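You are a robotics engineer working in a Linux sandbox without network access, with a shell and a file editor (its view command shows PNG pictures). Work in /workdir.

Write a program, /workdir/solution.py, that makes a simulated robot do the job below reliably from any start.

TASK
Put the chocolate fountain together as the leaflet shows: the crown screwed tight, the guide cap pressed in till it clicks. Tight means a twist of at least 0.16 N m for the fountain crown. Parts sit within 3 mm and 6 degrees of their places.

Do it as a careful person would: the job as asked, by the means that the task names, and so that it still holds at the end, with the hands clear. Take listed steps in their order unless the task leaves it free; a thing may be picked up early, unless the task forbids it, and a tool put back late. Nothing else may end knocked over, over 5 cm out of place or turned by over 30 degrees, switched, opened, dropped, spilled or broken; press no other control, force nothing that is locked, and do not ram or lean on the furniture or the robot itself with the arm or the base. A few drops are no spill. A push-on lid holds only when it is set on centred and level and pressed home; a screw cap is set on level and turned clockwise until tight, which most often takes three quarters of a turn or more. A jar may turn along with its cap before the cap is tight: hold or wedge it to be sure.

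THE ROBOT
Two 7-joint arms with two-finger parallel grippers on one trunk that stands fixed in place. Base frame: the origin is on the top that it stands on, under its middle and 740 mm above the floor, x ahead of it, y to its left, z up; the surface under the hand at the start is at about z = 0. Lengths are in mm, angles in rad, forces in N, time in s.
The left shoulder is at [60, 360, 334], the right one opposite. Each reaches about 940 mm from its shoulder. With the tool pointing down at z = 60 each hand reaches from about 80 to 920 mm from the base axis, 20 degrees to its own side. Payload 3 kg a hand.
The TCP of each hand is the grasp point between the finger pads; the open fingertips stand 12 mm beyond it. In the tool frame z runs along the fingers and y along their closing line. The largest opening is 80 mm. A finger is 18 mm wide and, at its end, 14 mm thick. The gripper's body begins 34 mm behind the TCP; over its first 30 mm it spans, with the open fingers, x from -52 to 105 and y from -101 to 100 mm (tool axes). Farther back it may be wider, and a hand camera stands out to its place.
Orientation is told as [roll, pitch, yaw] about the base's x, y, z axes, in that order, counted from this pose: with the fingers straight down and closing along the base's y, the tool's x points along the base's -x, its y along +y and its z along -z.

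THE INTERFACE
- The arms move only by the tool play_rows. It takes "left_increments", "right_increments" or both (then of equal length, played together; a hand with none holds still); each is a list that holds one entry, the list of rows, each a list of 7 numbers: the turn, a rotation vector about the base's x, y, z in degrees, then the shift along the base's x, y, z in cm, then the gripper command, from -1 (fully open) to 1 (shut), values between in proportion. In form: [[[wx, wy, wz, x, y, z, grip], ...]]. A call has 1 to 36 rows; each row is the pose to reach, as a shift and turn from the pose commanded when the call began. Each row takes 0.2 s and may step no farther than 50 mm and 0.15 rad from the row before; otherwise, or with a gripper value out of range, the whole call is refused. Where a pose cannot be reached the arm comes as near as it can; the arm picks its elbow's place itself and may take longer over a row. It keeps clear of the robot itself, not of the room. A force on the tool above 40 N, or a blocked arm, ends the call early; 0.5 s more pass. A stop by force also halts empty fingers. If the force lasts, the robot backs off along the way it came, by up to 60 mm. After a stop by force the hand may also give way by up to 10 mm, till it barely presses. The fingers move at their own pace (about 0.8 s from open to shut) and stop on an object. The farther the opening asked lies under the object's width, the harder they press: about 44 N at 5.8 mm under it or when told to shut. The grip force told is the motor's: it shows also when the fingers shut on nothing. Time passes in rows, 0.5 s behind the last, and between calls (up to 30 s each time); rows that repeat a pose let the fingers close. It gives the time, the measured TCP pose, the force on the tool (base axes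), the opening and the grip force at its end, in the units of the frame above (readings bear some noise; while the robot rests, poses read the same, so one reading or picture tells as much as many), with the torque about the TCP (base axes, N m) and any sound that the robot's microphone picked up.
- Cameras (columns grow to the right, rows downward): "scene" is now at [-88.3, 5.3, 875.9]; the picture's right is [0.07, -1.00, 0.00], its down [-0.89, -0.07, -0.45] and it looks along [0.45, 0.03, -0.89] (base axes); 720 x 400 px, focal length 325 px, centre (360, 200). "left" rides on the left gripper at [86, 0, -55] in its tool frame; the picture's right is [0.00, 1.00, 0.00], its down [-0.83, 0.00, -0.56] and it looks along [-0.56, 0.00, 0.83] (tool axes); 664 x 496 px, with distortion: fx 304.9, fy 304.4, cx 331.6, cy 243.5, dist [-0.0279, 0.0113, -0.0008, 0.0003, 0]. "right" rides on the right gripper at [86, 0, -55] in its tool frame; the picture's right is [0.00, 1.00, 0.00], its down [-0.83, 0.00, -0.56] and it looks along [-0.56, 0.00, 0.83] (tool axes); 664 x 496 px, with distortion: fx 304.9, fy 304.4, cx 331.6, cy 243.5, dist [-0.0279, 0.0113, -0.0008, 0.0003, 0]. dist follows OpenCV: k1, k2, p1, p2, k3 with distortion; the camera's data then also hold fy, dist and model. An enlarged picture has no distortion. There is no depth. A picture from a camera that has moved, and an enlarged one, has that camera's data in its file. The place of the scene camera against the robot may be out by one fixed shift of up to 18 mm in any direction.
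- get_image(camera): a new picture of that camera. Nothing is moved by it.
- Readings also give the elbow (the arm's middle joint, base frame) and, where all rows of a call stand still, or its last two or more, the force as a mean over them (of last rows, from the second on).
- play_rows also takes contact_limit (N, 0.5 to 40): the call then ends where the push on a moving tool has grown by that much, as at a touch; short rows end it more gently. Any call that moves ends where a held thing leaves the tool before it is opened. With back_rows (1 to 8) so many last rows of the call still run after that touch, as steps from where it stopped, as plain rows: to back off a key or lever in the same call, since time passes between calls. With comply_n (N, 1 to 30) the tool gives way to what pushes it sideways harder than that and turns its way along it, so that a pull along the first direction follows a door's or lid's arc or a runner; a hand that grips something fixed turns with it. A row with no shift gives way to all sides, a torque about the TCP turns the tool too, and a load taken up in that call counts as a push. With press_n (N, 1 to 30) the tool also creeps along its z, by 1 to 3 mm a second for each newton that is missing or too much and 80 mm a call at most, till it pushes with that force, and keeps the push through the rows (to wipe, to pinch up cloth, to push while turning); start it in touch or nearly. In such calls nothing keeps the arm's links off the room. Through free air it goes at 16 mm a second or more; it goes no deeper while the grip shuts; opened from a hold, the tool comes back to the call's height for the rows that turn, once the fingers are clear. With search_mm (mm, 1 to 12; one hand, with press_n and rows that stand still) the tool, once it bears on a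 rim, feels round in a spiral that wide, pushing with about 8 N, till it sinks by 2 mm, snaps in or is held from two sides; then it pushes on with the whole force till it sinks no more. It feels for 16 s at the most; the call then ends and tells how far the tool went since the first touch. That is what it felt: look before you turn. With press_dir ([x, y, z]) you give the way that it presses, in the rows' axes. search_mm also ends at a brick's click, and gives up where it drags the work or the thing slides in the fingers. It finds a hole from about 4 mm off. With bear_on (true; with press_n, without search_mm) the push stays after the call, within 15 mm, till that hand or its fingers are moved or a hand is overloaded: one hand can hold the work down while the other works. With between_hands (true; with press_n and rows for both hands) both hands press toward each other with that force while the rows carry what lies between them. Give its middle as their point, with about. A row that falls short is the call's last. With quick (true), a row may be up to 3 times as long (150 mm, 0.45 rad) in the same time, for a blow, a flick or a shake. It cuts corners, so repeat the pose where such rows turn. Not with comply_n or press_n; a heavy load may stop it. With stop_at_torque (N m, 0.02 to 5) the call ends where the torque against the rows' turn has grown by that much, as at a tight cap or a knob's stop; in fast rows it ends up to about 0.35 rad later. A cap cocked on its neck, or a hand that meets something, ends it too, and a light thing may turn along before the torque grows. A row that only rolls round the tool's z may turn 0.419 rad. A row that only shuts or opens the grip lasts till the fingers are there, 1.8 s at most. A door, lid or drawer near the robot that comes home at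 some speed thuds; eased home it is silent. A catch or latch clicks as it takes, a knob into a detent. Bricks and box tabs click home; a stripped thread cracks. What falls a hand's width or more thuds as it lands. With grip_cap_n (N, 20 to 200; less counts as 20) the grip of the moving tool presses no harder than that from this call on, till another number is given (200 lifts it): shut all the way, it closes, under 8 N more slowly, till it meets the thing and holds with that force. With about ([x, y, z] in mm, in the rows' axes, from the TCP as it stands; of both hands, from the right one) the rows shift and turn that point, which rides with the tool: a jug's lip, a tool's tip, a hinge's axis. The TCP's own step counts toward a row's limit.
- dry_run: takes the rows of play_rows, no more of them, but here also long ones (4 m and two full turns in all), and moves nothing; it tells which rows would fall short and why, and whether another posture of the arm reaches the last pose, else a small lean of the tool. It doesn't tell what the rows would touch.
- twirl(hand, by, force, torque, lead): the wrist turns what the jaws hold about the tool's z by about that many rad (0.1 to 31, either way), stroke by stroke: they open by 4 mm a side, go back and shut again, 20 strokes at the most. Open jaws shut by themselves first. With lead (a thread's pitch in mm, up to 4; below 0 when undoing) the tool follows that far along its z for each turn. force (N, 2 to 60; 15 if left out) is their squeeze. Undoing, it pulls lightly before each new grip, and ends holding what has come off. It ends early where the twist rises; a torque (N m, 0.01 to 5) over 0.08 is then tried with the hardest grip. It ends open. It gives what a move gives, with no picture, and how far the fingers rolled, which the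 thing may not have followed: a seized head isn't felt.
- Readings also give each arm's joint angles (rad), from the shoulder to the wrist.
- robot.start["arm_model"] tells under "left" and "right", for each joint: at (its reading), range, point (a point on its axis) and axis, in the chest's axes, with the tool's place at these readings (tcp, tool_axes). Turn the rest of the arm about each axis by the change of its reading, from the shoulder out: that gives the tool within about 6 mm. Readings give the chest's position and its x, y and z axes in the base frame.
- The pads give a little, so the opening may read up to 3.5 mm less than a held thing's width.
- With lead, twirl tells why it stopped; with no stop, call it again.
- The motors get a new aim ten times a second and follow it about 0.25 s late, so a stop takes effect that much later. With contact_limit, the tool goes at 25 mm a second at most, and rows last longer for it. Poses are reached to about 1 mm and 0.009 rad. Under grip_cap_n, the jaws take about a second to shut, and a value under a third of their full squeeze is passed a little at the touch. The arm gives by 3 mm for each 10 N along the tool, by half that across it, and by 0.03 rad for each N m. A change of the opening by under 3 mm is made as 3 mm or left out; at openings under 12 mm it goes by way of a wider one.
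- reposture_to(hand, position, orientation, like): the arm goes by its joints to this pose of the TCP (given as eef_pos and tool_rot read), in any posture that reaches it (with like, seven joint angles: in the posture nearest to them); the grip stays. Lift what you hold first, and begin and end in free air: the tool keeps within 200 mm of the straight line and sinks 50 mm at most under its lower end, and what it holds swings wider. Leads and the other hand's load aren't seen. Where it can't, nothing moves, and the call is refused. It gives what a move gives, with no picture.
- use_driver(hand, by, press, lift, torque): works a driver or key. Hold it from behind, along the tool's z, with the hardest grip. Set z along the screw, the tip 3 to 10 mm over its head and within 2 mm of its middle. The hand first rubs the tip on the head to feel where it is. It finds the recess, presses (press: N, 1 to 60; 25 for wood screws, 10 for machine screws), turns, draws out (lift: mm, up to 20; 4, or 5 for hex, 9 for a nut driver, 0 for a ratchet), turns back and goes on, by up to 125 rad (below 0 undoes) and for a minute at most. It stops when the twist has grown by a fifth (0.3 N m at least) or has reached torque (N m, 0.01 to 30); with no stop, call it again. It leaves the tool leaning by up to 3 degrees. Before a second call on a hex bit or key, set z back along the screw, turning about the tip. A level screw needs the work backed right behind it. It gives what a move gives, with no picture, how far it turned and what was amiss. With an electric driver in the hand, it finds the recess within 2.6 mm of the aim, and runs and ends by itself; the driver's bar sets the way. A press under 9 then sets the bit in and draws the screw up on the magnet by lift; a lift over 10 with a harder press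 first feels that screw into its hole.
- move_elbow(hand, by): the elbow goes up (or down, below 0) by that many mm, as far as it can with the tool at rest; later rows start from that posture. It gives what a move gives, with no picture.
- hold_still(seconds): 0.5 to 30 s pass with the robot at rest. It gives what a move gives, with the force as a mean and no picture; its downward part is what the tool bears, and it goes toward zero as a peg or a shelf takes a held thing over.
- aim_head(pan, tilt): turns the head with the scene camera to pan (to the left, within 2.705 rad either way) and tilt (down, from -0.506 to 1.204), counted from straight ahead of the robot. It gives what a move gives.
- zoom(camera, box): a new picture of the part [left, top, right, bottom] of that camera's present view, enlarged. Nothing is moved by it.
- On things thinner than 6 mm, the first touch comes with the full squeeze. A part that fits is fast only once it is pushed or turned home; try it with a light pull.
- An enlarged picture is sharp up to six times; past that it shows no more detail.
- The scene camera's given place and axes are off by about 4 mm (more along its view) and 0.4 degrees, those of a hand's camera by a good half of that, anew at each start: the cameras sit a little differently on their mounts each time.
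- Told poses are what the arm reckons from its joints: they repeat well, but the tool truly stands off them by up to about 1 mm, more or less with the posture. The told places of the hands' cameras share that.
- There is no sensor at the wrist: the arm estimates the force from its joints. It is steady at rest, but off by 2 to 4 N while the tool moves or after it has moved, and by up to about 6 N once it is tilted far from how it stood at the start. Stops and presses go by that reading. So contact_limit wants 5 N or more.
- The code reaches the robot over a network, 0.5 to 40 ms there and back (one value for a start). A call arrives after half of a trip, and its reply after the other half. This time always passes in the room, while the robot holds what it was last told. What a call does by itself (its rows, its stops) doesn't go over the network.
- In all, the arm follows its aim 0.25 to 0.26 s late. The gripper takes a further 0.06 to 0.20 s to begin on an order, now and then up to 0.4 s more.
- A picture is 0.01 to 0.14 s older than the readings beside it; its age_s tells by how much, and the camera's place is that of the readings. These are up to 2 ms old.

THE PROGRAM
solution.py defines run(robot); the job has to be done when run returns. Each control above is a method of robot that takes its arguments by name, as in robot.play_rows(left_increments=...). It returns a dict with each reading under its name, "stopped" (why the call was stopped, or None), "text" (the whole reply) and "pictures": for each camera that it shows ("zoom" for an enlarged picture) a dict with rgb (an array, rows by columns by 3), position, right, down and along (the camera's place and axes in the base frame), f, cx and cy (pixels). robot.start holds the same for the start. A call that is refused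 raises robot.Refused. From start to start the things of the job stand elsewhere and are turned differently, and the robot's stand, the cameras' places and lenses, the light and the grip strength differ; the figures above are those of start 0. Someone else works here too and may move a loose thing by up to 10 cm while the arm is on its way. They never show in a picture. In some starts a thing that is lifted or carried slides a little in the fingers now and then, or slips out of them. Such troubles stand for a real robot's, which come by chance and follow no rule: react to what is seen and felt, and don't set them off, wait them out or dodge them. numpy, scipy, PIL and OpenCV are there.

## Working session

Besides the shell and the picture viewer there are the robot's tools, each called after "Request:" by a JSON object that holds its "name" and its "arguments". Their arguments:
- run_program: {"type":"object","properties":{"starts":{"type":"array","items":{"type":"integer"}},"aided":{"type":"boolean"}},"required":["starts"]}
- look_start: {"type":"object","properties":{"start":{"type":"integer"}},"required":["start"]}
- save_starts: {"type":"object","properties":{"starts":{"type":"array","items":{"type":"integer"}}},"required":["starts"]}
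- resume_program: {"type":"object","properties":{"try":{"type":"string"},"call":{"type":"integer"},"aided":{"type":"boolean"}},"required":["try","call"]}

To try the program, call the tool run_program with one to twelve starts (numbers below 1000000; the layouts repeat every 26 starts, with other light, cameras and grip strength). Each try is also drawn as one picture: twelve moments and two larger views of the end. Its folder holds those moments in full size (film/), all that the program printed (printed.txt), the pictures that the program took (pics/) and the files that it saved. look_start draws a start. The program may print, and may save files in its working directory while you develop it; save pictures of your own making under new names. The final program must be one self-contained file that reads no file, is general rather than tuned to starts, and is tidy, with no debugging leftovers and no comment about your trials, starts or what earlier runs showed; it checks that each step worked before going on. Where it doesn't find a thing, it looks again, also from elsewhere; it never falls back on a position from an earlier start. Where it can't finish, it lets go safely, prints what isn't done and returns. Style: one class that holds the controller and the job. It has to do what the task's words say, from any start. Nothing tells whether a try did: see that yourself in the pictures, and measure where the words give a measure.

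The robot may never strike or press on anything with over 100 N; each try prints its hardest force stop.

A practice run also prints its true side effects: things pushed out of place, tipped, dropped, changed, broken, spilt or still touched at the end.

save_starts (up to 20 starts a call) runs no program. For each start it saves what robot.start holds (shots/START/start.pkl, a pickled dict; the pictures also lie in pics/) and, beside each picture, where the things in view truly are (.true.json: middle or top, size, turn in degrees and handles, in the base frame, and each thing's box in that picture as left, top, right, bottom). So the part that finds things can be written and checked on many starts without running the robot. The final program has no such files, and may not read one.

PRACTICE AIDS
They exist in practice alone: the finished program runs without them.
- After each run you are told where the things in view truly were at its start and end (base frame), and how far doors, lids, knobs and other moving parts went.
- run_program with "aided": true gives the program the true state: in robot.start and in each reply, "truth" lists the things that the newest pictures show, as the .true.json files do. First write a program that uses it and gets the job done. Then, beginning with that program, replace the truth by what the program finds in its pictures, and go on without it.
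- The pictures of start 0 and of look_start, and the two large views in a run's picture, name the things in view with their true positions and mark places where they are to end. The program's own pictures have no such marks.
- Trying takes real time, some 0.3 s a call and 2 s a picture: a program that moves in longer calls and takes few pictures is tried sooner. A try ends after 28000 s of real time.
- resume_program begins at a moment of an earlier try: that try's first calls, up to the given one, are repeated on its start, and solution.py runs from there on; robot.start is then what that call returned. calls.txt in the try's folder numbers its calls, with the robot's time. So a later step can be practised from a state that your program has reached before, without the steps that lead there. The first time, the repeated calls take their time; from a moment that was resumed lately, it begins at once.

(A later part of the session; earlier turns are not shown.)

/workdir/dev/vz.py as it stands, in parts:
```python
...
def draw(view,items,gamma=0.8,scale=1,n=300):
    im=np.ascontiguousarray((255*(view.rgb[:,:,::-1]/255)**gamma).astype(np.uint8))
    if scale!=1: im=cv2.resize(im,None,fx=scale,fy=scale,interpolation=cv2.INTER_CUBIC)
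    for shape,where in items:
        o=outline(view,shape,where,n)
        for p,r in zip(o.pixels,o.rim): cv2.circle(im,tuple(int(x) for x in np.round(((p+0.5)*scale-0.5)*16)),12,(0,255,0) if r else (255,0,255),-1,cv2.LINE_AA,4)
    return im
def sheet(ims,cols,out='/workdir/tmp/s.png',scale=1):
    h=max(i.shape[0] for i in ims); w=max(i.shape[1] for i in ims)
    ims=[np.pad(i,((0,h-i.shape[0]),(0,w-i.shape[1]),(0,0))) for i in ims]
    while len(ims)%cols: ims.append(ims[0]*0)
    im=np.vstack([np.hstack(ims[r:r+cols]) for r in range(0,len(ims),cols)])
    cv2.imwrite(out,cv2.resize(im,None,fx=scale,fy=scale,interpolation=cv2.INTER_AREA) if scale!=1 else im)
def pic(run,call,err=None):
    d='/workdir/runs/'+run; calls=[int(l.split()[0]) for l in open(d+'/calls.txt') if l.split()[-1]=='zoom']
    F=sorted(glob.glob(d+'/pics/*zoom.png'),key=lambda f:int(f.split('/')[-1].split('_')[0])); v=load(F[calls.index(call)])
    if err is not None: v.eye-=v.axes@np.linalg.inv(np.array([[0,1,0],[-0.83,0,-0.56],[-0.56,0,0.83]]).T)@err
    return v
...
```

```bash
cd /workdir && sed -n 525,812p src/e_job.py; cat dev/debug.py; cat tmp/v1.py
```

```text
    def inspect_hold(self):
        """Measures how the held part sits in the fingers, where it may have slid and swung. Says whether it could."""
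        shape, tool = self.held.shape, self.tool()
        where, (across, closing, along) = tool @ self.hold, tool[:3, :3].T
        views = self.close_ups(self.held, where)
        fit = measure(views, shape, [where], box((-2, -2, -2), (2, 2, 2), 1), (1, 1, 0.015, 0.1))
        if fit.match < 0.85:
            for sway, reach in ((0.2, 6 + shape.height / 7), (0.04, 4)):
                guesses = [moved(where, side * closing, tip * closing, tool[:3, 3])
                           for tip, side in product(np.linspace(-sway, sway, 21), (-1.2, 0, 1.2))]
                where = search(views[:1], shape, guesses, grid(reach, 1, across, along), (1, 1, 0.03, 0.01)).pose
            slid = measure(views, shape, [where], grid(1, 1), (1, 1, 0.03, 0.1))
            fit = slid if slid.match > fit.match + 0.03 else fit
        if fit.match > 0.55:
            self.hold = np.linalg.inv(tool) @ fit.pose
        return fit.match > 0.55

    def inspect_top(self, located):
        """Measures where the fountain's top is. Says whether it was there."""
        fountain, axis = self.fountain, self.fountain.pose[:3, 2]
        load = [(self.held.shape, self.tool() @ self.hold)]
        view = self.look(apply(fountain.pose, Z * (fountain.shape.height - 12)), 28, load)
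        fit = measure([view], fountain.shape, [fountain.pose], grid(6, 1), (2, 0.3, 1e-4, 0.1))
        if (located or fit.match > 0.4) and 0 < len(self.fitted) <= 3:
            self.check_drive(view, fit.pose)
        fountain.seen = fountain.exact = fit.match > 0.4
        if fountain.seen:
            top = apply(fit.pose, Z * fountain.shape.height)
            where = moved(fit.pose, turn=swing(fit.pose[:3, 2], axis), about=top)
            fountain.pose = moved(where, -self.height_of(where) * axis)
        return fountain.seen

    def check_drive(self, view, foot):
        """The coupling or the auger may be knocked off before the tiers are on. Then the steps are gone over again."""
        part = self.fitted[:2][-1]
        view.solids += [(later.shape, foot @ pose(Z * later.seat)) for later in self.fitted[2:]]
        if measure([view], part.shape, [foot @ pose(Z * part.seat)], grid(2, 0.5), (1, 0.3, 1e-3, 0.1)).match < 0.62:
            self.parts, self.fitted = self.fitted + self.parts, []
            self.fountain.shape, self.fountain.exact, part.seen = BASE, False, False
            raise RuntimeError(f"the {part.shape.name} is off its seat")

    def inspect_seat(self, part):
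        """Measures a part that has been set on the fountain, from a second side if need be."""
        fountain, axis, roll = self.fountain, self.fountain.pose[:3, 2], roll_of(self.arm, self.tool())
        seat, best = moved(part.pose, -self.rise(part) * axis), 0.55
        seats = [seat, pose(apply(fountain.pose, Z * part.seat), swing(seat[:3, 2], axis)) @ moved(seat, -seat[:3, 3])]
        top = apply(fountain.pose, Z * max(part.seat + part.shape.height, fountain.shape.height))
        part.seen = False
        for turn in (roll, roll - np.copysign(1.5, roll)):
            if best < 0.7:
                self.travel(self.viewpoint(top, top[2] + 30, 30, turn), 80)
                shifts = box((-1, -1, -3), (1, 1, 13), 0.8) @ fountain.pose[:3, :3].T
                fit = measure(self.close_ups(part, seat, 14), part.shape, seats, shifts, (0.5, 2, 0.01, 0.1))
                if fit.match > best and np.linalg.norm(np.cross(fit.pose[:3, 3] - top, axis)) < 3.5:
                    part.pose, part.seen, best = fit.pose, True, fit.match

    def is_seated(self, part, tolerance):
        self.inspect_seat(part)
        seated = part.seen and self.rise(part) < tolerance
        if seated and part.shape is AUGER:  # from now on its flight tells the fountain's yaw
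            yaw = heading(part.pose[:3, 0] @ self.fountain.pose[:3, :3])
            self.fountain.pose = self.fountain.pose @ pose(turn=Z * yaw)
        return seated

    def learn_lens(self, camera, reply, carrier):
        view = view_of(reply["pictures"][camera])
        mount = pose(view.eye)
        mount[:3, :3] = view.axes
        self.lens[camera] = Record(mount=np.linalg.inv(carrier) @ mount, focal=view.focal, centre=view.centre,
                                   size=np.array(view.rgb.shape[1::-1]))

    def look(self, place, radius, solids=(), camera=None):
        """An enlarged view of a ball, from the working hand's camera unless another is named."""
        lens, carrier = self.lens[camera or self.arm.name], pose() if camera else self.tool()
        local = apply(np.linalg.inv(carrier @ lens.mount), place)
        scale = lens.focal / max(local[2], 1)
        half = lens.size / 2 * np.clip(2 * radius * scale / lens.size[1], 1 / 6, 0.99)
        centre = np.clip(lens.centre + local[:2] * scale, half, lens.size - half)
        corners = np.hstack([centre - half, centre + half]).tolist()
        view = view_of(self.call("zoom", camera=camera or self.arm.name, box=corners)["pictures"]["zoom"])
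        view.solids += solids
        if not camera:
            view.solids += [(FINGER, carrier @ pose((0, side * (self.gap() / 2 + 8), -PALM))) for side in (-1, 1)]
            if self.arm.lens_error is not None:
                view.eye -= carrier[:3, :3] @ self.arm.lens_error
        return view

    # ------------------------------------------------------------ keeping clear

    def easiest(self, options, opening, but=None, body=HAND):
        """The best of some (cost, arm, tool pose), counting also strain, turning and lack of room."""
        plans, best = [], Record(cost=np.inf, arm=self.arm, tool=self.tool(), opening=opening)
        for cost, arm, tool in options:
            turn, stretch = abs(roll_of(arm, tool) - roll_of(arm, self.tool(arm))), strain(arm, tool)
            cost += stretch + 0.1 * turn + BARRED * (stretch > 2.4)
            plans.append(Record(cost=cost, arm=arm, tool=tool, opening=opening))
        for plan in sorted(plans, key=lambda plan: plan.cost):
            if plan.cost >= best.cost:
                break
            room = min(self.room(plan.arm, moved(plan.tool, back * upward(plan.tool)), opening, but, body)
                       for back in (0, 50))
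            plan.cost += 0.02 * max(0, 25 - room) ** 2 + BARRED * (room < 1.5)
            if plan.cost < min(best.cost, BARRED) and plan.tool[2, 2] > -0.95:
                plan.cost += BARRED * (not self.reaches(plan.arm, plan.tool))
            best = min(best, plan, key=lambda plan: plan.cost)
        return best

    def reaches(self, arm, tool):
        start = self.tool(arm)
        way = arc(arm, start, moved(tool, 80 * Z))[3::3] + [moved(tool, 80 * Z), tool]
        text = self.call("dry_run", **self.rows(arm, start, way))["text"]
        return "fall short" not in text or arm is not self.arm and "other arm" in text

    def loose(self):
        return [part for part in self.parts if part is not self.held]

    def solids(self, but=None):
        return self.fixtures + [(thing.shape, thing.pose) for thing in [self.fountain] + self.loose()
                                if thing.pose is not None and thing is not but]

    def room(self, arm, tool, opening, but=None, body=HAND):
        """The gap that the hand and the forearm leave to everything else. Flat ground needs less of it."""
        body, wrist = apply(tool, body), wrist_of(arm, tool)
        half = (arm.shoulder - wrist) / 2
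        forearm = half + np.sqrt(max(LINK ** 2 - half @ half, 0)) * Z
        inward = arm.side * unit(np.cross(forearm, tool[:3, 2]))  # the forearm bulges to that side
        balls = wrist + [0 * Z, 62 * inward, 55 * inward + 0.3 * forearm, 0.3 * forearm, 0.55 * forearm]
        points = np.vstack([body, apply(tool, fingers(opening)), balls])
        girth = np.repeat([0, 58], [len(points) - len(balls), len(balls)])
        return min((self.from_things(points, but) - girth).min(), self.from_trunk(body).min(),
                   2.5 * (body - self.grounded(body))[:, 2].min())

    def from_things(self, points, but=None):
        return np.min([np.full(len(points), 500)] + [distance(*solid, points) for solid in self.solids(but)], axis=0)

    def from_trunk(self, points):
        """Distance from the head's mast and from the pedestals, which widen into the shoulders."""
        girth = np.interp(points[:, 2], (180, 260), (108, 135))
        return np.min([apart(points, 0) - 45] + [apart(points, arm.shoulder) - girth for arm in self.arms], axis=0)

    def clear_height(self, tool, lowest, margin):
        """The first height from the lowest up where the hand and its load have a margin, else the roomiest."""
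        body = np.vstack([HAND, skeleton(self.held.shape, self.hold)]) if self.held else HAND
        opening, options = max(self.gap(), self.arm.opening), []
        for height in np.arange(lowest, max(440, lowest + 1), 15):
            room = self.room(self.arm, moved(tool, (height - tool[2, 3]) * Z), opening, body=body)
            if room > margin:
                return height
            options.append((height / 100 - room, height))
        return min(options)[1]

    # ------------------------------------------------------------ moving

    def use(self, arm):
        for self.arm in self.arms:
            if self.arm is not arm or self.twisted():
                self.park()
        self.arm = arm
        if arm.lens_error is None and any(thing.seen for thing in [self.fountain] + self.loose()):
            self.calibrate()

    def park(self):
        """Swings the arm aside, and further round if the other may need the room at its shoulder."""
        arm, tool = self.arm, self.tool()
        crowded = any(part.seen and apart(part.pose[:3, 3], arm.shoulder) < 280 for part in self.parts)
        bearing = 1.5 if crowded else 0.7
        goal = stance(arm, pose(arm.shoulder, Z * arm.side * bearing) @ pose(520 * X), 20, 0.8)
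        turn = max(0, bearing - arm.side * heading(tool[:3, 3] - arm.shoulder))
        if self.twisted():
            aside = moved(tool, turn=arm.side * turn * Z)
            with suppress(RuntimeError):
                self.travel(moved(aside, (goal - tool)[:3, 3] + 200 * aside[:3, 2] * (1, 1, 0)))
            self.unwind(goal, -bearing)
        elif turn > 0.1:
            self.travel(goal)

    def twisted(self):
        """Whether the upper arm has wound round or the wrist has bent back, or may do so as the hand is righted."""
        joints = self.readings[self.arm.name + "_joint angles"]
        return abs(joints[2]) > 1.25 or joints[5] < -0.2 or not self.held and self.tool()[2, 2] > -0.7

    def unwind(self, goal, first_joint):
        """Goes by the joints into an easy posture. That is only safe high over everything."""
        if self.tool()[2, 3] < 280:
            raise RuntimeError(f"the {self.arm.name} arm is not free to unwind")
        with suppress(RuntimeError):
            self.call("reposture_to", hand=self.arm.name, position=goal[:3, 3].tolist(),
                      orientation=[0.0, 0.0, heading(-goal[:3, 0])], like=[first_joint, *EASY_JOINTS])

    def travel(self, goal, opening=None):
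        """Goes to a pose by a way that keeps clear of everything. A part is carried no higher than it must be."""
        ends, way = np.array([self.tool()[:3, 3], goal[:3, 3]]), arc(self.arm, self.tool(), goal)
        self.arm.opening = opening or self.arm.opening
        away = np.array([apart(ends, tool[:3, 3]) for tool in way])
        lows = [ends[:, 2].min() if self.held else tool[2, 3] for tool in way]
        margins = np.minimum(35, 8 + away.min(1) / 3)
        rises = [self.clear_height(tool, low, margin) - low for tool, low, margin in zip(way, lows, margins)]
        heights = lows + maximum_filter1d(rises, 3)
        if self.held:
            heights = np.maximum(heights, (ends[:, 2] - 4 * np.maximum(away - 90, 0)).max(1))
        heights = np.minimum(np.maximum.accumulate(heights), np.maximum.accumulate(heights[::-1])[::-1])
        self.move([moved(tool, (height - tool[2, 3]) * Z) for tool, height in zip(way, heights)] + [goal])

    def move(self, way, step=45):
        """A move through free air that has to arrive."""
        stopped = self.follow(way, step, rest=1)
        if stopped or np.linalg.norm((self.tool() - way[-1])[:3, 3]) > 10:
            raise RuntimeError(f"the {self.arm.name} hand did not get there ({stopped or 'out of reach'})")

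    def settle(self, goal):
        for _ in range(2):
            shift, turn = (self.tool() - goal)[:3, 3], turn_between(self.tool(), goal)
            if np.linalg.norm(shift) > 0.4 or np.linalg.norm(turn) > 0.005:
                self.follow([goal])

    def feel_way(self, goal):
        """Moves slowly till the goal or a touch. Returns how much of the way is left."""
        left = np.inf
        while left > 2.5:
            before, stopped = left, self.follow([goal], 4.9, contact_limit=7)
            left = np.linalg.norm((self.tool() - goal)[:3, 3])
            if not stopped or before - left < 1.5:
                break
        return left

    def spin(self, yaw, **options):
        """Rolls the tool about its own axis, anticlockwise as seen from above."""
        start = self.tool()
        way = [start @ pose(turn=-Z * turn) for turn in np.linspace(0, yaw, 2 + int(abs(yaw) / 0.35))[1:]]
        stopped = self.follow(way, turn_step=0.4, rest=1, **options)
        if stopped and "torque grew" not in stopped:
            raise RuntimeError("the hand was stopped while turning")

    def follow(self, way, step=45, turn_step=0.14, rest=0, **options):
        """Plays a way of tool poses. Returns why it was stopped, if it was."""
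        poses = [self.tool()]
        for goal in way:
            last = poses[-1]
            shift, turn = (goal - last)[:3, 3], turn_between(last, goal)
            count = 1 + int(max(np.linalg.norm(shift) / step, np.linalg.norm(turn) / turn_step))
            poses += [moved(last, shift * share, turn * share) for share in np.arange(1, count + 1) / count]
        poses += poses[-1:] * rest
        for first in range(0, len(poses) - 1, 36):
            rows = self.rows(self.arm, poses[first], poses[first + 1:first + 37])
            stopped = self.call("play_rows", **rows, **options)["stopped"]
            if self.held and (self.gap() < EMPTY or "left the tool" in (stopped or "")):
                self.lose_part()
            if stopped:
                return stopped
        return None

    def lose_part(self):
        """A part that slips out over the fountain's axis may have landed on its seat; else it is on the ground."""
        part, self.held = self.held, None
        part.pose, part.seen = self.tool() @ self.hold, False
        if not self.on_axis(part):
            part.pose = pose(self.grounded(part.pose[None, :3, 3])[0])
        raise RuntimeError(f"the {part.shape.name} slipped out")

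    @staticmethod
    def rows(arm, origin, way):
        rows = [[*np.degrees(turn_between(origin, where)), *(where - origin)[:3, 3] / 10, 1 - arm.opening / 40]
                for where in way]
        return {arm.name + "_increments": [np.array(rows).tolist()]}

    def set_opening(self, opening):
        self.arm.opening = opening
        self.follow([self.tool()])

    def call(self, name, **arguments):
        try:
            reply = getattr(self.robot, name)(**arguments)
        except self.robot.Refused as refusal:
            raise RuntimeError(f"{name} was refused ({refusal})") from refusal
        self.readings.update(reply)
        if self.parts and any(line.startswith("heard") and "snap" in line for line in reply["text"].splitlines()):
            self.parts[0].clicked = True
        return reply

    def tool(self, arm=None):
        name = (arm or self.arm).name
        turn = Rotation.from_euler("xyz", self.readings[name + "_tool_rot"]).as_rotvec()
        return pose(self.readings[name + "_eef_pos"], turn) @ DOWN

    def gap(self):
        return self.readings[self.arm.name + "_finger_gap"]




import time as _time, json as _json
_Base=FountainBuilder
_print=print; _LOG=open('log.txt','w')
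def print(*a):
    _print(*a,file=_LOG,flush=True)
    if str(a[0]).startswith(('Trying','Stopped','The f','END','While','COAX','!!')): _print(*a)
def _f(v,n=1): return '['+' '.join(('%.'+str(n)+'f')%x for x in v)+']'
class FountainBuilder(_Base):
    def __init__(s,robot):
        s.n=0; s.T={}; s.t0=_time.time(); s.views=[]; s.fits=[]
        _Base.__init__(s,robot)
    def call(s,name,**k):
        r=_Base.call(s,name,**k); s.n+=1
        if name=='play_rows' and r[s.arm.name+'_elbow'][2]<400: print('   LOW ELBOW #%d'%s.n,s.arm.name,r[s.arm.name+'_elbow'],r[s.arm.name+'_eef_pos'])
        if 'short' in r['text'] and name!='dry_run': print('   SHORT #%d'%s.n,[l[:200] for l in r['text'].split('\n') if 'short' in l])
        if r.get('stopped') and 'grew' not in r['stopped'] and 'as much as was asked' not in r['stopped'] or 'thud' in r['text']: print('!! #%d'%s.n,(r['stopped'] or 'thud')[:160])
        if name=='play_rows' and (abs(r[s.arm.name+'_joint angles'][2])>1.5 or r[s.arm.name+'_joint angles'][5]<0.1): print('   JOINTS #%d'%s.n,_f(r[s.arm.name+'_joint angles']),'elbow',r[s.arm.name+'_elbow'],'tool',r[s.arm.name+'_eef_pos'],_f(s.tool()[:3,2],2))
        if name=='reposture_to': print('   REPOSTURE #%d'%s.n,s.arm.name,r[s.arm.name+'_joint angles'])
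        if r.get('truth'):
            s.lastT=r['truth']
        extra=[l for l in r['text'].split('\n') if l.startswith('heard')]
        if name=='play_rows' and (r['stopped'] or extra or ('press_n' in k and len(list(k.values())[0][0])>6)):
            h=s.arm.name; print('   #%d'%s.n,{a:b for a,b in k.items() if 'incr' not in a},'pos',r[h+'_eef_pos'],'F',r[h+'_force'],'T',r[h+'_wrist_torque'],'gap',r[h+'_finger_gap'],('touch' if 'as much as was asked' in (r['stopped'] or '') else (r['stopped'] or '')[:200]),extra)
        return r
    def look(s,*a,**k):
        v=_Base.look(s,*a,**k); v.n=s.n; s.views.append(v); s.views=s.views[-4:]; return v
    def vs(s,tag,shape,where,height=None):
        key=shape.name.split()[-1] if 'tier' not in shape.name else shape.name
        if key=='fountain': key='base'; shape=BASE
        c=apply(where,Z*shape.height/2); out='%s #%d t%.0f %s %s tilt %.1f yaw %.1f m%s'%(tag,s.n,s.readings['time'],key,_f(where[:3,3]),np.degrees(angle(where[:3,2],Z)),np.degrees(heading(where[:3,0])),_f(_M[-1:],2))
        L=[t for t in getattr(s,'lastT',[]) if key in t['name']]
        if L:
            t=min(L,key=lambda t:np.linalg.norm(c-t['centre'])); out+='  ERR %s tilt %.1f'%(_f(c-t['centre']),t['tilt'])
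            if shape is BASE: out+=' TOP %s'%[_f((apply(where,Z*(t['centre'][2]-12))-t['centre'])[:2]) for t in s.lastT if 'tube' in t['name'] and np.linalg.norm((c-t['centre'])[:2])<30]
            if shape.keyed: out+=' yaw %.1f'%wrap(np.degrees(heading(where[:3,0]))-t['yaw']-(180 if shape.flight else 0),360 if shape.flight else 90)
        print(out)
    def take_stock(s,views,places,enough):
        _Base.take_stock(s,views,places,enough)
        print('stock #%d'%s.n,' '.join('%s%s%s'%(t.shape.name.split()[0 if 'tier' in t.shape.name else -1][:4],_f(t.pose[:2,3],0) if t.pose is not None else '',('' if t.seen else '?')+('T%.0f'%np.degrees(angle(t.pose[:3,2],Z)) if t.pose is not None and t.pose[2,2]<0.998 else '')) for t in [s.fountain]+s.parts),'real %.0f'%(_time.time()-s.t0))
    def examine(s,part,guess,enough):
        r=_Base.examine(s,part,guess,enough); s.vs('!! examine %s at %s ->'%(r,_f(middle(part.shape,guess),0)),part.shape,_A[-1]); return r
    def in_the_way(s,part):
        r=_Base.in_the_way(s,part); print('!! in the way of',part.shape.name,':',r.shape.name); return r
    def set_aside(s):
        print('!! set aside #%d'%s.n,s.held.shape.name,'lean %.2f'%angle(s.hold[:3,2],-Z)); _Base.set_aside(s)
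    def reaches(s,arm,tool):
        r=_Base.reaches(s,arm,tool); print('   reaches',arm.name,_f(tool[:3,3],0),_f(tool[:3,2],2),'roll %.1f'%roll_of(arm,tool),r); return r
    def inspect(s,thing,*a,**k):
        try: return _Base.inspect(s,thing,*a,**k)
        finally: s.vs('inspect',thing.shape,thing.pose)
    def inspect_hold(s):
        before=s.hold; n=len(_M)
        try: return _Base.inspect_hold(s)
        finally: print('   matches',_f(_M[n:],2)); _M.append(max(_M[n:]+[0])); s.vs('hold',s.held.shape,s.tool()@s.hold); print('    in hand',_f(s.hold[:3,3]),'was',_f(before[:3,3]),'axis',_f(np.degrees(s.hold[:2,2])),'gap',s.gap())
    def inspect_top(s,located):
        n=len(_M)
        try: return _Base.inspect_top(s,located)
        finally: print('   matches',_f(_M[n:],2)); _M.append(_M[n] if len(_M)>n else 0); s.vs('top',s.fountain.shape,s.fountain.pose)
    def inspect_seat(s,part):
        try: _Base.inspect_seat(s,part)
        finally:
            s.vs('seat %.1f'%s.rise(part),part.shape,part.pose)
            y={t['name']:t['yaw'] for t in getattr(s,'lastT',[])}
            if 'fountain crown' in y and 'riser tube' in y and part.shape is CROWN: print('   crown rel yaw %.0f'%((y['fountain crown']-y['riser tube'])%360))
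    def calibrate(s):
        _Base.calibrate(s); print('lens error',s.arm.name,_f(s.arm.lens_error,2))
    def plan_grasp(s,part,arms):
        p=_Base.plan_grasp(s,part,arms); h,t=p.arm,p.tool
        if len(arms)==1: print('grasp',h.name,'cost %.1f'%p.cost,'tool tilt %.2f'%angle(t[:3,2],-Z),'roll %.1f'%roll_of(h,t),'lean %.2f'%angle(-t[:3,2],part.pose[:3,2]),'room %.0f'%s.room(h,t,part.width+18,part),'strain %.1f'%strain(h,t),'elbow',s.readings[h.name+'_elbow'],'q',_f(s.readings[h.name+'_joint angles'],1))
        return p
    def wring(s,*a,**k):
        r=_Base.wring(s,*a,**k); print('   wring',_f(a),k,'->',_f(r)); return r
    def coax(s,goal):
        print('COAX at %.1f above goal'%(s.height_of(s.tool())-s.height_of(goal))); r=_Base.coax(s,goal); print('   left %.1f'%r); return r
    def release(s,up):
        print('release #%d at %.1f over seat'%(s.n,s.height_of(s.tool()@s.hold)-s.held.seat),'tilt %.2f'%angle((s.tool()@s.hold)[:3,2],Z),'F',s.readings[s.arm.name+'_force']); _Base.release(s,up)
    def run(s):
        try: _Base.run(s)
        finally: print('END #%d t%.0f real %.0f'%(s.n,s.readings['time'],_time.time()-s.t0))
_M=[0]; _measure=measure
def measure(*a):
    r=_measure(*a); _M.append(r.match); return r
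_A=[None]; _attitude=attitude
def attitude(*a):
    r=_attitude(*a); _M.append(r.match); _A.append(r.pose); return r
_search=search
def search(views,shape,guesses,shifts,doubt,cropped=True):
    r=_search(views,shape,guesses,shifts,doubt,cropped)
    if doubt is ANY_WAY_UP and not cropped: print('   rummage',shape.name,len(guesses),'q %.2f'%r.quality,_f(middle(shape,r.pose),0),'tilt %.0f'%np.degrees(angle(r.pose[:3,2],Z)))
    return r
exec(open('/workdir/dev/vz.py').read())
run=sys.argv[1]; ims=[]
for c in map(int,sys.argv[3:]):
    v=pic(run,c); im=draw(v,[],gamma=0.8); cv2.putText(im,str(c),(10,40),0,1.2,(0,0,255),3); ims.append(im)
sheet(ims,int(sys.argv[2]),scale=0.66)
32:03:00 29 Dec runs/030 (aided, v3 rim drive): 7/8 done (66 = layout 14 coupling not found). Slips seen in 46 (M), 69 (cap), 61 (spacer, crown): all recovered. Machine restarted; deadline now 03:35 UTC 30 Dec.
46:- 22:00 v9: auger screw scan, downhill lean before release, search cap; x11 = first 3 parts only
```

```bash
cd /workdir && export OMP_NUM_THREADS=1; cat dev/vz.py | head -40; ls runs/048_start404/pics | tail -12; ls runs/048_start400/pics | tail -8; grep -n "CAP\b\|CAP =" src/c_parts.py; grep -n "^TIP\|^PALM\|FUNNEL\|^GIVE" src/*.py; for s in 400 401 402 403 404 405 406 407 408 409 410 411; do echo "== $s"; tail -n 16 runs/048_start$s/calls.txt | awk '{printf "%s:%.1f%s ", $1, $2-p, ($4=="zoom"?"Z":""); p=$2} END{print ""}'; done
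```

```text
import json,glob,sys,time
exec(open('/workdir/src/a_geometry.py').read()+open('/workdir/src/b_shapes.py').read()+open('/workdir/src/c_parts.py').read()+open('/workdir/src/d_vision.py').read())
def load(path):
    path=path[:-4] if path.endswith('.png') else path
    j=json.load(open(path+'.json')); rgb=cv2.imread(path+'.png')[:,:,::-1]
    return Record(rgb=np.float32(rgb),eye=np.array(j['position']),axes=np.column_stack([j['right'],j['down'],j['along']]),focal=j['f'],centre=np.array([j['cx'],j['cy']])-0.5,solids=[],known=[],traced=[],fields={},blurred={},path=path)
def truth(s):
    T={}
    for f in glob.glob(f'/workdir/shots/{s%26}/pics/*.true.json'):
        j=json.load(open(f)); L=j if isinstance(j,list) else j['things']
        for t in L: T[(t['name'],tuple(t['centre']))]=t
    return list(T.values())
NAMES={'base':BASE,'coupling':COUPLING,'auger':AUGER,'tube':TUBE,'large':LARGE,'middle':MIDDLE,'small':SMALL,'spacer':SPACER,'crown':CROWN,'cap':CAP}
def draw(view,items,gamma=0.8,scale=1,n=300):
    im=np.ascontiguousarray((255*(view.rgb[:,:,::-1]/255)**gamma).astype(np.uint8))
    if scale!=1: im=cv2.resize(im,None,fx=scale,fy=scale,interpolation=cv2.INTER_CUBIC)
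    for shape,where in items:
        o=outline(view,shape,where,n)
        for p,r in zip(o.pixels,o.rim): cv2.circle(im,tuple(int(x) for x in np.round(((p+0.5)*scale-0.5)*16)),12,(0,255,0) if r else (255,0,255),-1,cv2.LINE_AA,4)
    return im
def sheet(ims,cols,out='/workdir/tmp/s.png',scale=1):
    h=max(i.shape[0] for i in ims); w=max(i.shape[1] for i in ims)
    ims=[np.pad(i,((0,h-i.shape[0]),(0,w-i.shape[1]),(0,0))) for i in ims]
    while len(ims)%cols: ims.append(ims[0]*0)
    im=np.vstack([np.hstack(ims[r:r+cols]) for r in range(0,len(ims),cols)])
    cv2.imwrite(out,cv2.resize(im,None,fx=scale,fy=scale,interpolation=cv2.INTER_AREA) if scale!=1 else im)
def pic(run,call,err=None):
    d='/workdir/runs/'+run; calls=[int(l.split()[0]) for l in open(d+'/calls.txt') if l.split()[-1]=='zoom']
    F=sorted(glob.glob(d+'/pics/*zoom.png'),key=lambda f:int(f.split('/')[-1].split('_')[0])); v=load(F[calls.index(call)])
    if err is not None: v.eye-=v.axes@np.linalg.inv(np.array([[0,1,0],[-0.83,0,-0.56],[-0.56,0,0.83]]).T)@err
    return v
STACK=[BASE]
for _s in STEPS: STACK.append(stacked(STACK[-1],_s[0],_s[3]))
379_zoom.json
379_zoom.png
383_zoom.json
383_zoom.png
389_zoom.json
389_zoom.png
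390_zoom.json
390_zoom.png
401_zoom.json
401_zoom.png
408_zoom.json
408_zoom.png
334_zoom.json
334_zoom.png
335_zoom.json
335_zoom.png
344_zoom.json
344_zoom.png
353_zoom.json
353_zoom.png
21:CAP = turned("guide cap", [(0, 0), (10.8, 0), (11.8, 2), (11.8, 6), (15, 6), (15, 9), (9, 9), (9, 27), (7, 29),
29:PLAINEST_FIRST = [shape.name for shape in (TUBE, LARGE, MIDDLE, SMALL, AUGER, CROWN, SPACER, CAP, COUPLING)]
36:         (CAP, 32, 18, 211.2, 1.2, 3.5)]
src/c_parts.py:37:DOME, FUNNEL = 15, 20  # the heights on the small tier and in the crown where the fingertips bear to turn them
src/c_parts.py:45:PALM, TIP = 34, 12  # behind and beyond the TCP
src/c_parts.py:53:GIVE = 0.43  # mm per N along the tool
src/e_job.py:314:        height, opening, tight = self.height_of(part.pose) + FUNNEL, 5, False
src/e_job.py:317:            if before - height < 0.9 and height < part.seat + FUNNEL + 1.2:
== 400
300:541.0 301:0.8 302:0.9 303:1.1 304:2.0 305:0.0Z 306:1.7 307:1.3 308:1.5 309:1.1 310:1.7 311:1.7 312:1.1 313:2.2 314:0.1Z 315:5.3 
== 401
318:571.9 319:0.8 320:0.9 321:1.2 322:1.7 323:0.1Z 324:1.6 325:1.4 326:1.5 327:1.1 328:1.7 329:1.7 330:1.2 331:2.0 332:0.0Z 333:6.0 
== 402
318:579.8 319:0.7 320:1.0 321:1.1 322:1.7 323:0.1Z 324:1.6 325:1.3 326:1.5 327:1.2 328:1.7 329:1.7 330:1.1 331:2.0 332:0.0Z 333:5.4 
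== 403
304:558.1 305:0.7 306:1.1 307:1.1 308:1.8 309:0.0Z 310:1.7 311:1.3 312:1.5 313:1.1 314:1.7 315:1.7 316:1.1 317:2.1 318:0.1Z 319:6.0 
== 404
352:658.1 353:2.0 354:1.1 355:0.7 356:1.0 357:1.1 358:2.0 359:0.0Z 360:1.9 361:1.3 362:1.5 363:1.0 364:1.3 365:2.0 366:0.0Z 367:5.3 
== 405
370:668.1 371:0.7 372:0.9 373:1.1 374:1.8 375:0.0Z 376:1.6 377:1.3 378:1.5 379:0.7 380:1.7 381:1.7 382:1.1 383:2.7 384:0.0Z 385:4.1 
== 406
342:626.1 343:0.7 344:1.0 345:1.1 346:2.0 347:0.0Z 348:1.7 349:1.4 350:1.5 351:1.0 352:1.7 353:1.7 354:1.2 355:2.0 356:0.0Z 357:4.9 
== 407
334:590.0 335:2.0 336:0.8 337:0.9 338:1.1 339:1.8 340:0.0Z 341:1.7 342:1.4 343:1.5 344:1.0 345:1.7 346:1.2 347:2.1 348:0.1Z 349:5.3 
== 408
302:554.3 303:2.0 304:0.7 305:0.9 306:1.1 307:1.8 308:0.0Z 309:1.8 310:1.4 311:1.5 312:0.9 313:1.8 314:1.1 315:2.2 316:0.0Z 317:5.6 
== 409
320:589.9 321:0.7 322:1.2 323:1.1 324:1.7 325:0.1Z 326:1.8 327:1.3 328:1.6 329:1.1 330:1.7 331:1.7 332:1.1 333:2.0 334:0.0Z 335:4.6 
== 410
338:602.8 339:2.0 340:0.7 341:1.0 342:1.1 343:2.0 344:0.0Z 345:1.7 346:1.3 347:1.5 348:1.1 349:1.7 350:1.2 351:2.2 352:0.0Z 353:5.2 
== 411
305:532.7 306:0.7 307:0.9 308:1.1 309:1.8 310:0.0Z 311:1.8 312:1.4 313:1.4 314:1.0 315:1.7 316:1.7 317:1.3 318:2.2 319:0.0Z 320:5.1 
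```

```bash
cd /workdir && export OMP_NUM_THREADS=1; cat > tmp/v2.py <<'E'
exec(open('/workdir/dev/vz.py').read())
ims=[]
for a in sys.argv[2:]:
    run,c=a.split(':'); v=pic(run,int(c)); im=draw(v,[],gamma=0.6); cv2.putText(im,a,(10,40),0,1,(0,0,255),2); ims.append(im)
sheet(ims,int(sys.argv[1]),scale=0.75)
E
python tmp/v2.py 3 048_start404:349 048_start404:359 048_start404:366 048_start400:296 048_start400:305 048_start400:314; cat dev/build.sh; cat dev/x11.py; sed -n 15,40p src/c_parts.py
```

```text
#!/bin/bash
cd /workdir
cat src/a_geometry.py src/b_shapes.py src/c_parts.py src/d_vision.py src/e_job.py > solution.py
for f in "$@"; do cat dev/$f.py >> solution.py; done
python3 -c "import ast;ast.parse(open('solution.py').read())" && wc -l solution.py

# scratch: only the coupling and the auger, with the truth after each move near the seat
class Short(FountainBuilder):
    def tell(s,tag):
        s.call('zoom',camera=s.arm.name,box=[4,4,660,492])
        print('   %s #%d'%(tag,s.n),[(t['name'][-6:],t['centre'],t['tilt'],t['yaw']) for t in s.lastT if t['name'].split()[-1] in ('coupling','auger','base')],'tool',_f(s.tool()[:3,3]),'F',s.readings[s.arm.name+'_force'],'gap',s.gap())
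    def coax(s,goal):
        s.tell('BEFORE COAX'); r=FountainBuilder.coax(s,goal); s.tell('AFTER COAX'); return r
    def release(s,up):
        s.tell('BEFORE RELEASE'); FountainBuilder.release(s,up); s.tell('AFTER RELEASE')
    def install(s,part):
        if len(s.fitted)>=3: raise KeyError('enough')
        FountainBuilder.install(s,part)
    def take(s,part):
        s.takes=getattr(s,'takes',0)+1
        if s.takes>3: raise KeyError('enough takes')
        FountainBuilder.take(s,part)
    def let_go(s): pass
    def persist(s,action,tries): FountainBuilder.persist(s,action,min(tries,3))
def run(robot): Short(robot).run()
                             (12.9, 148), (12.9, 0)])
LARGE, MIDDLE, SMALL = tier("large tier", 58), tier("middle tier", 47), tier("small tier", 36)
SPACER = turned("spacer", [(16.3, 0), (18.95, 0), (18.95, 20), (16.3, 20), (15.3, 18), (15.3, 2), (16.3, 0)],
                black=True)
CROWN = turned("crown", [(16, 0), (20, 0), (20, 18), (25, 26), (22.4, 26), (17.1, 18), (13.3, 18), (12.4, 16),
                         (12.4, 9), (16, 9), (16, 0)])
CAP = turned("guide cap", [(0, 0), (10.8, 0), (11.8, 2), (11.8, 6), (15, 6), (15, 9), (9, 9), (9, 27), (7, 29),
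                           (0, 29)], black=True)
BOARD = frame("board", [[(-390, -150, 0), (390, -150, 0), (390, 150, 0), (-390, 150, 0), (-390, -150, 0)]])
LEAFLET = frame("leaflet", [[(-210, -96, 2), (-210, 56, 264), (210, 56, 264), (210, -96, 2), (-210, -96, 2)],
                            [(-210, -20, 2), (-210, 96, 2), (210, 96, 2), (210, -20, 2)],
                            [(-126, 80, 2), (-126, 36, 190)], [(126, 80, 2), (126, 36, 190)]])
PEG = rod(6, 11)  # the auger stands on it
BOARD_TOP = 12.0
PLAINEST_FIRST = [shape.name for shape in (TUBE, LARGE, MIDDLE, SMALL, AUGER, CROWN, SPACER, CAP, COUPLING)]

# The leaflet's steps: the part, the height on it where it is gripped, its width there, the height of its seat over
# the base's foot, how far above its seat it may rest when it is first set on, and from how far above it is guided.
STEPS = [(COUPLING, 15, 22, 72, 0, 5.5), (AUGER, 101, 22, 86, 0, 6), (TUBE, 128, 30, 60, 0, 110),
         (LARGE, 35, 36, 87, 0, 90), (SPACER, 19, 38, 122, 0, 75), (MIDDLE, 35, 36, 125, 2.5, 55),
         (SPACER, 19, 38, 160, 2.5, 40), (SMALL, 32, 36, 163, 5, 20), (CROWN, 24, 49, 199, 6, 8),
         (CAP, 32, 18, 211.2, 1.2, 3.5)]
DOME, FUNNEL = 15, 20  # the heights on the small tier and in the crown where the fingertips bear to turn them
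TIGHT = 0.16  # N m
```

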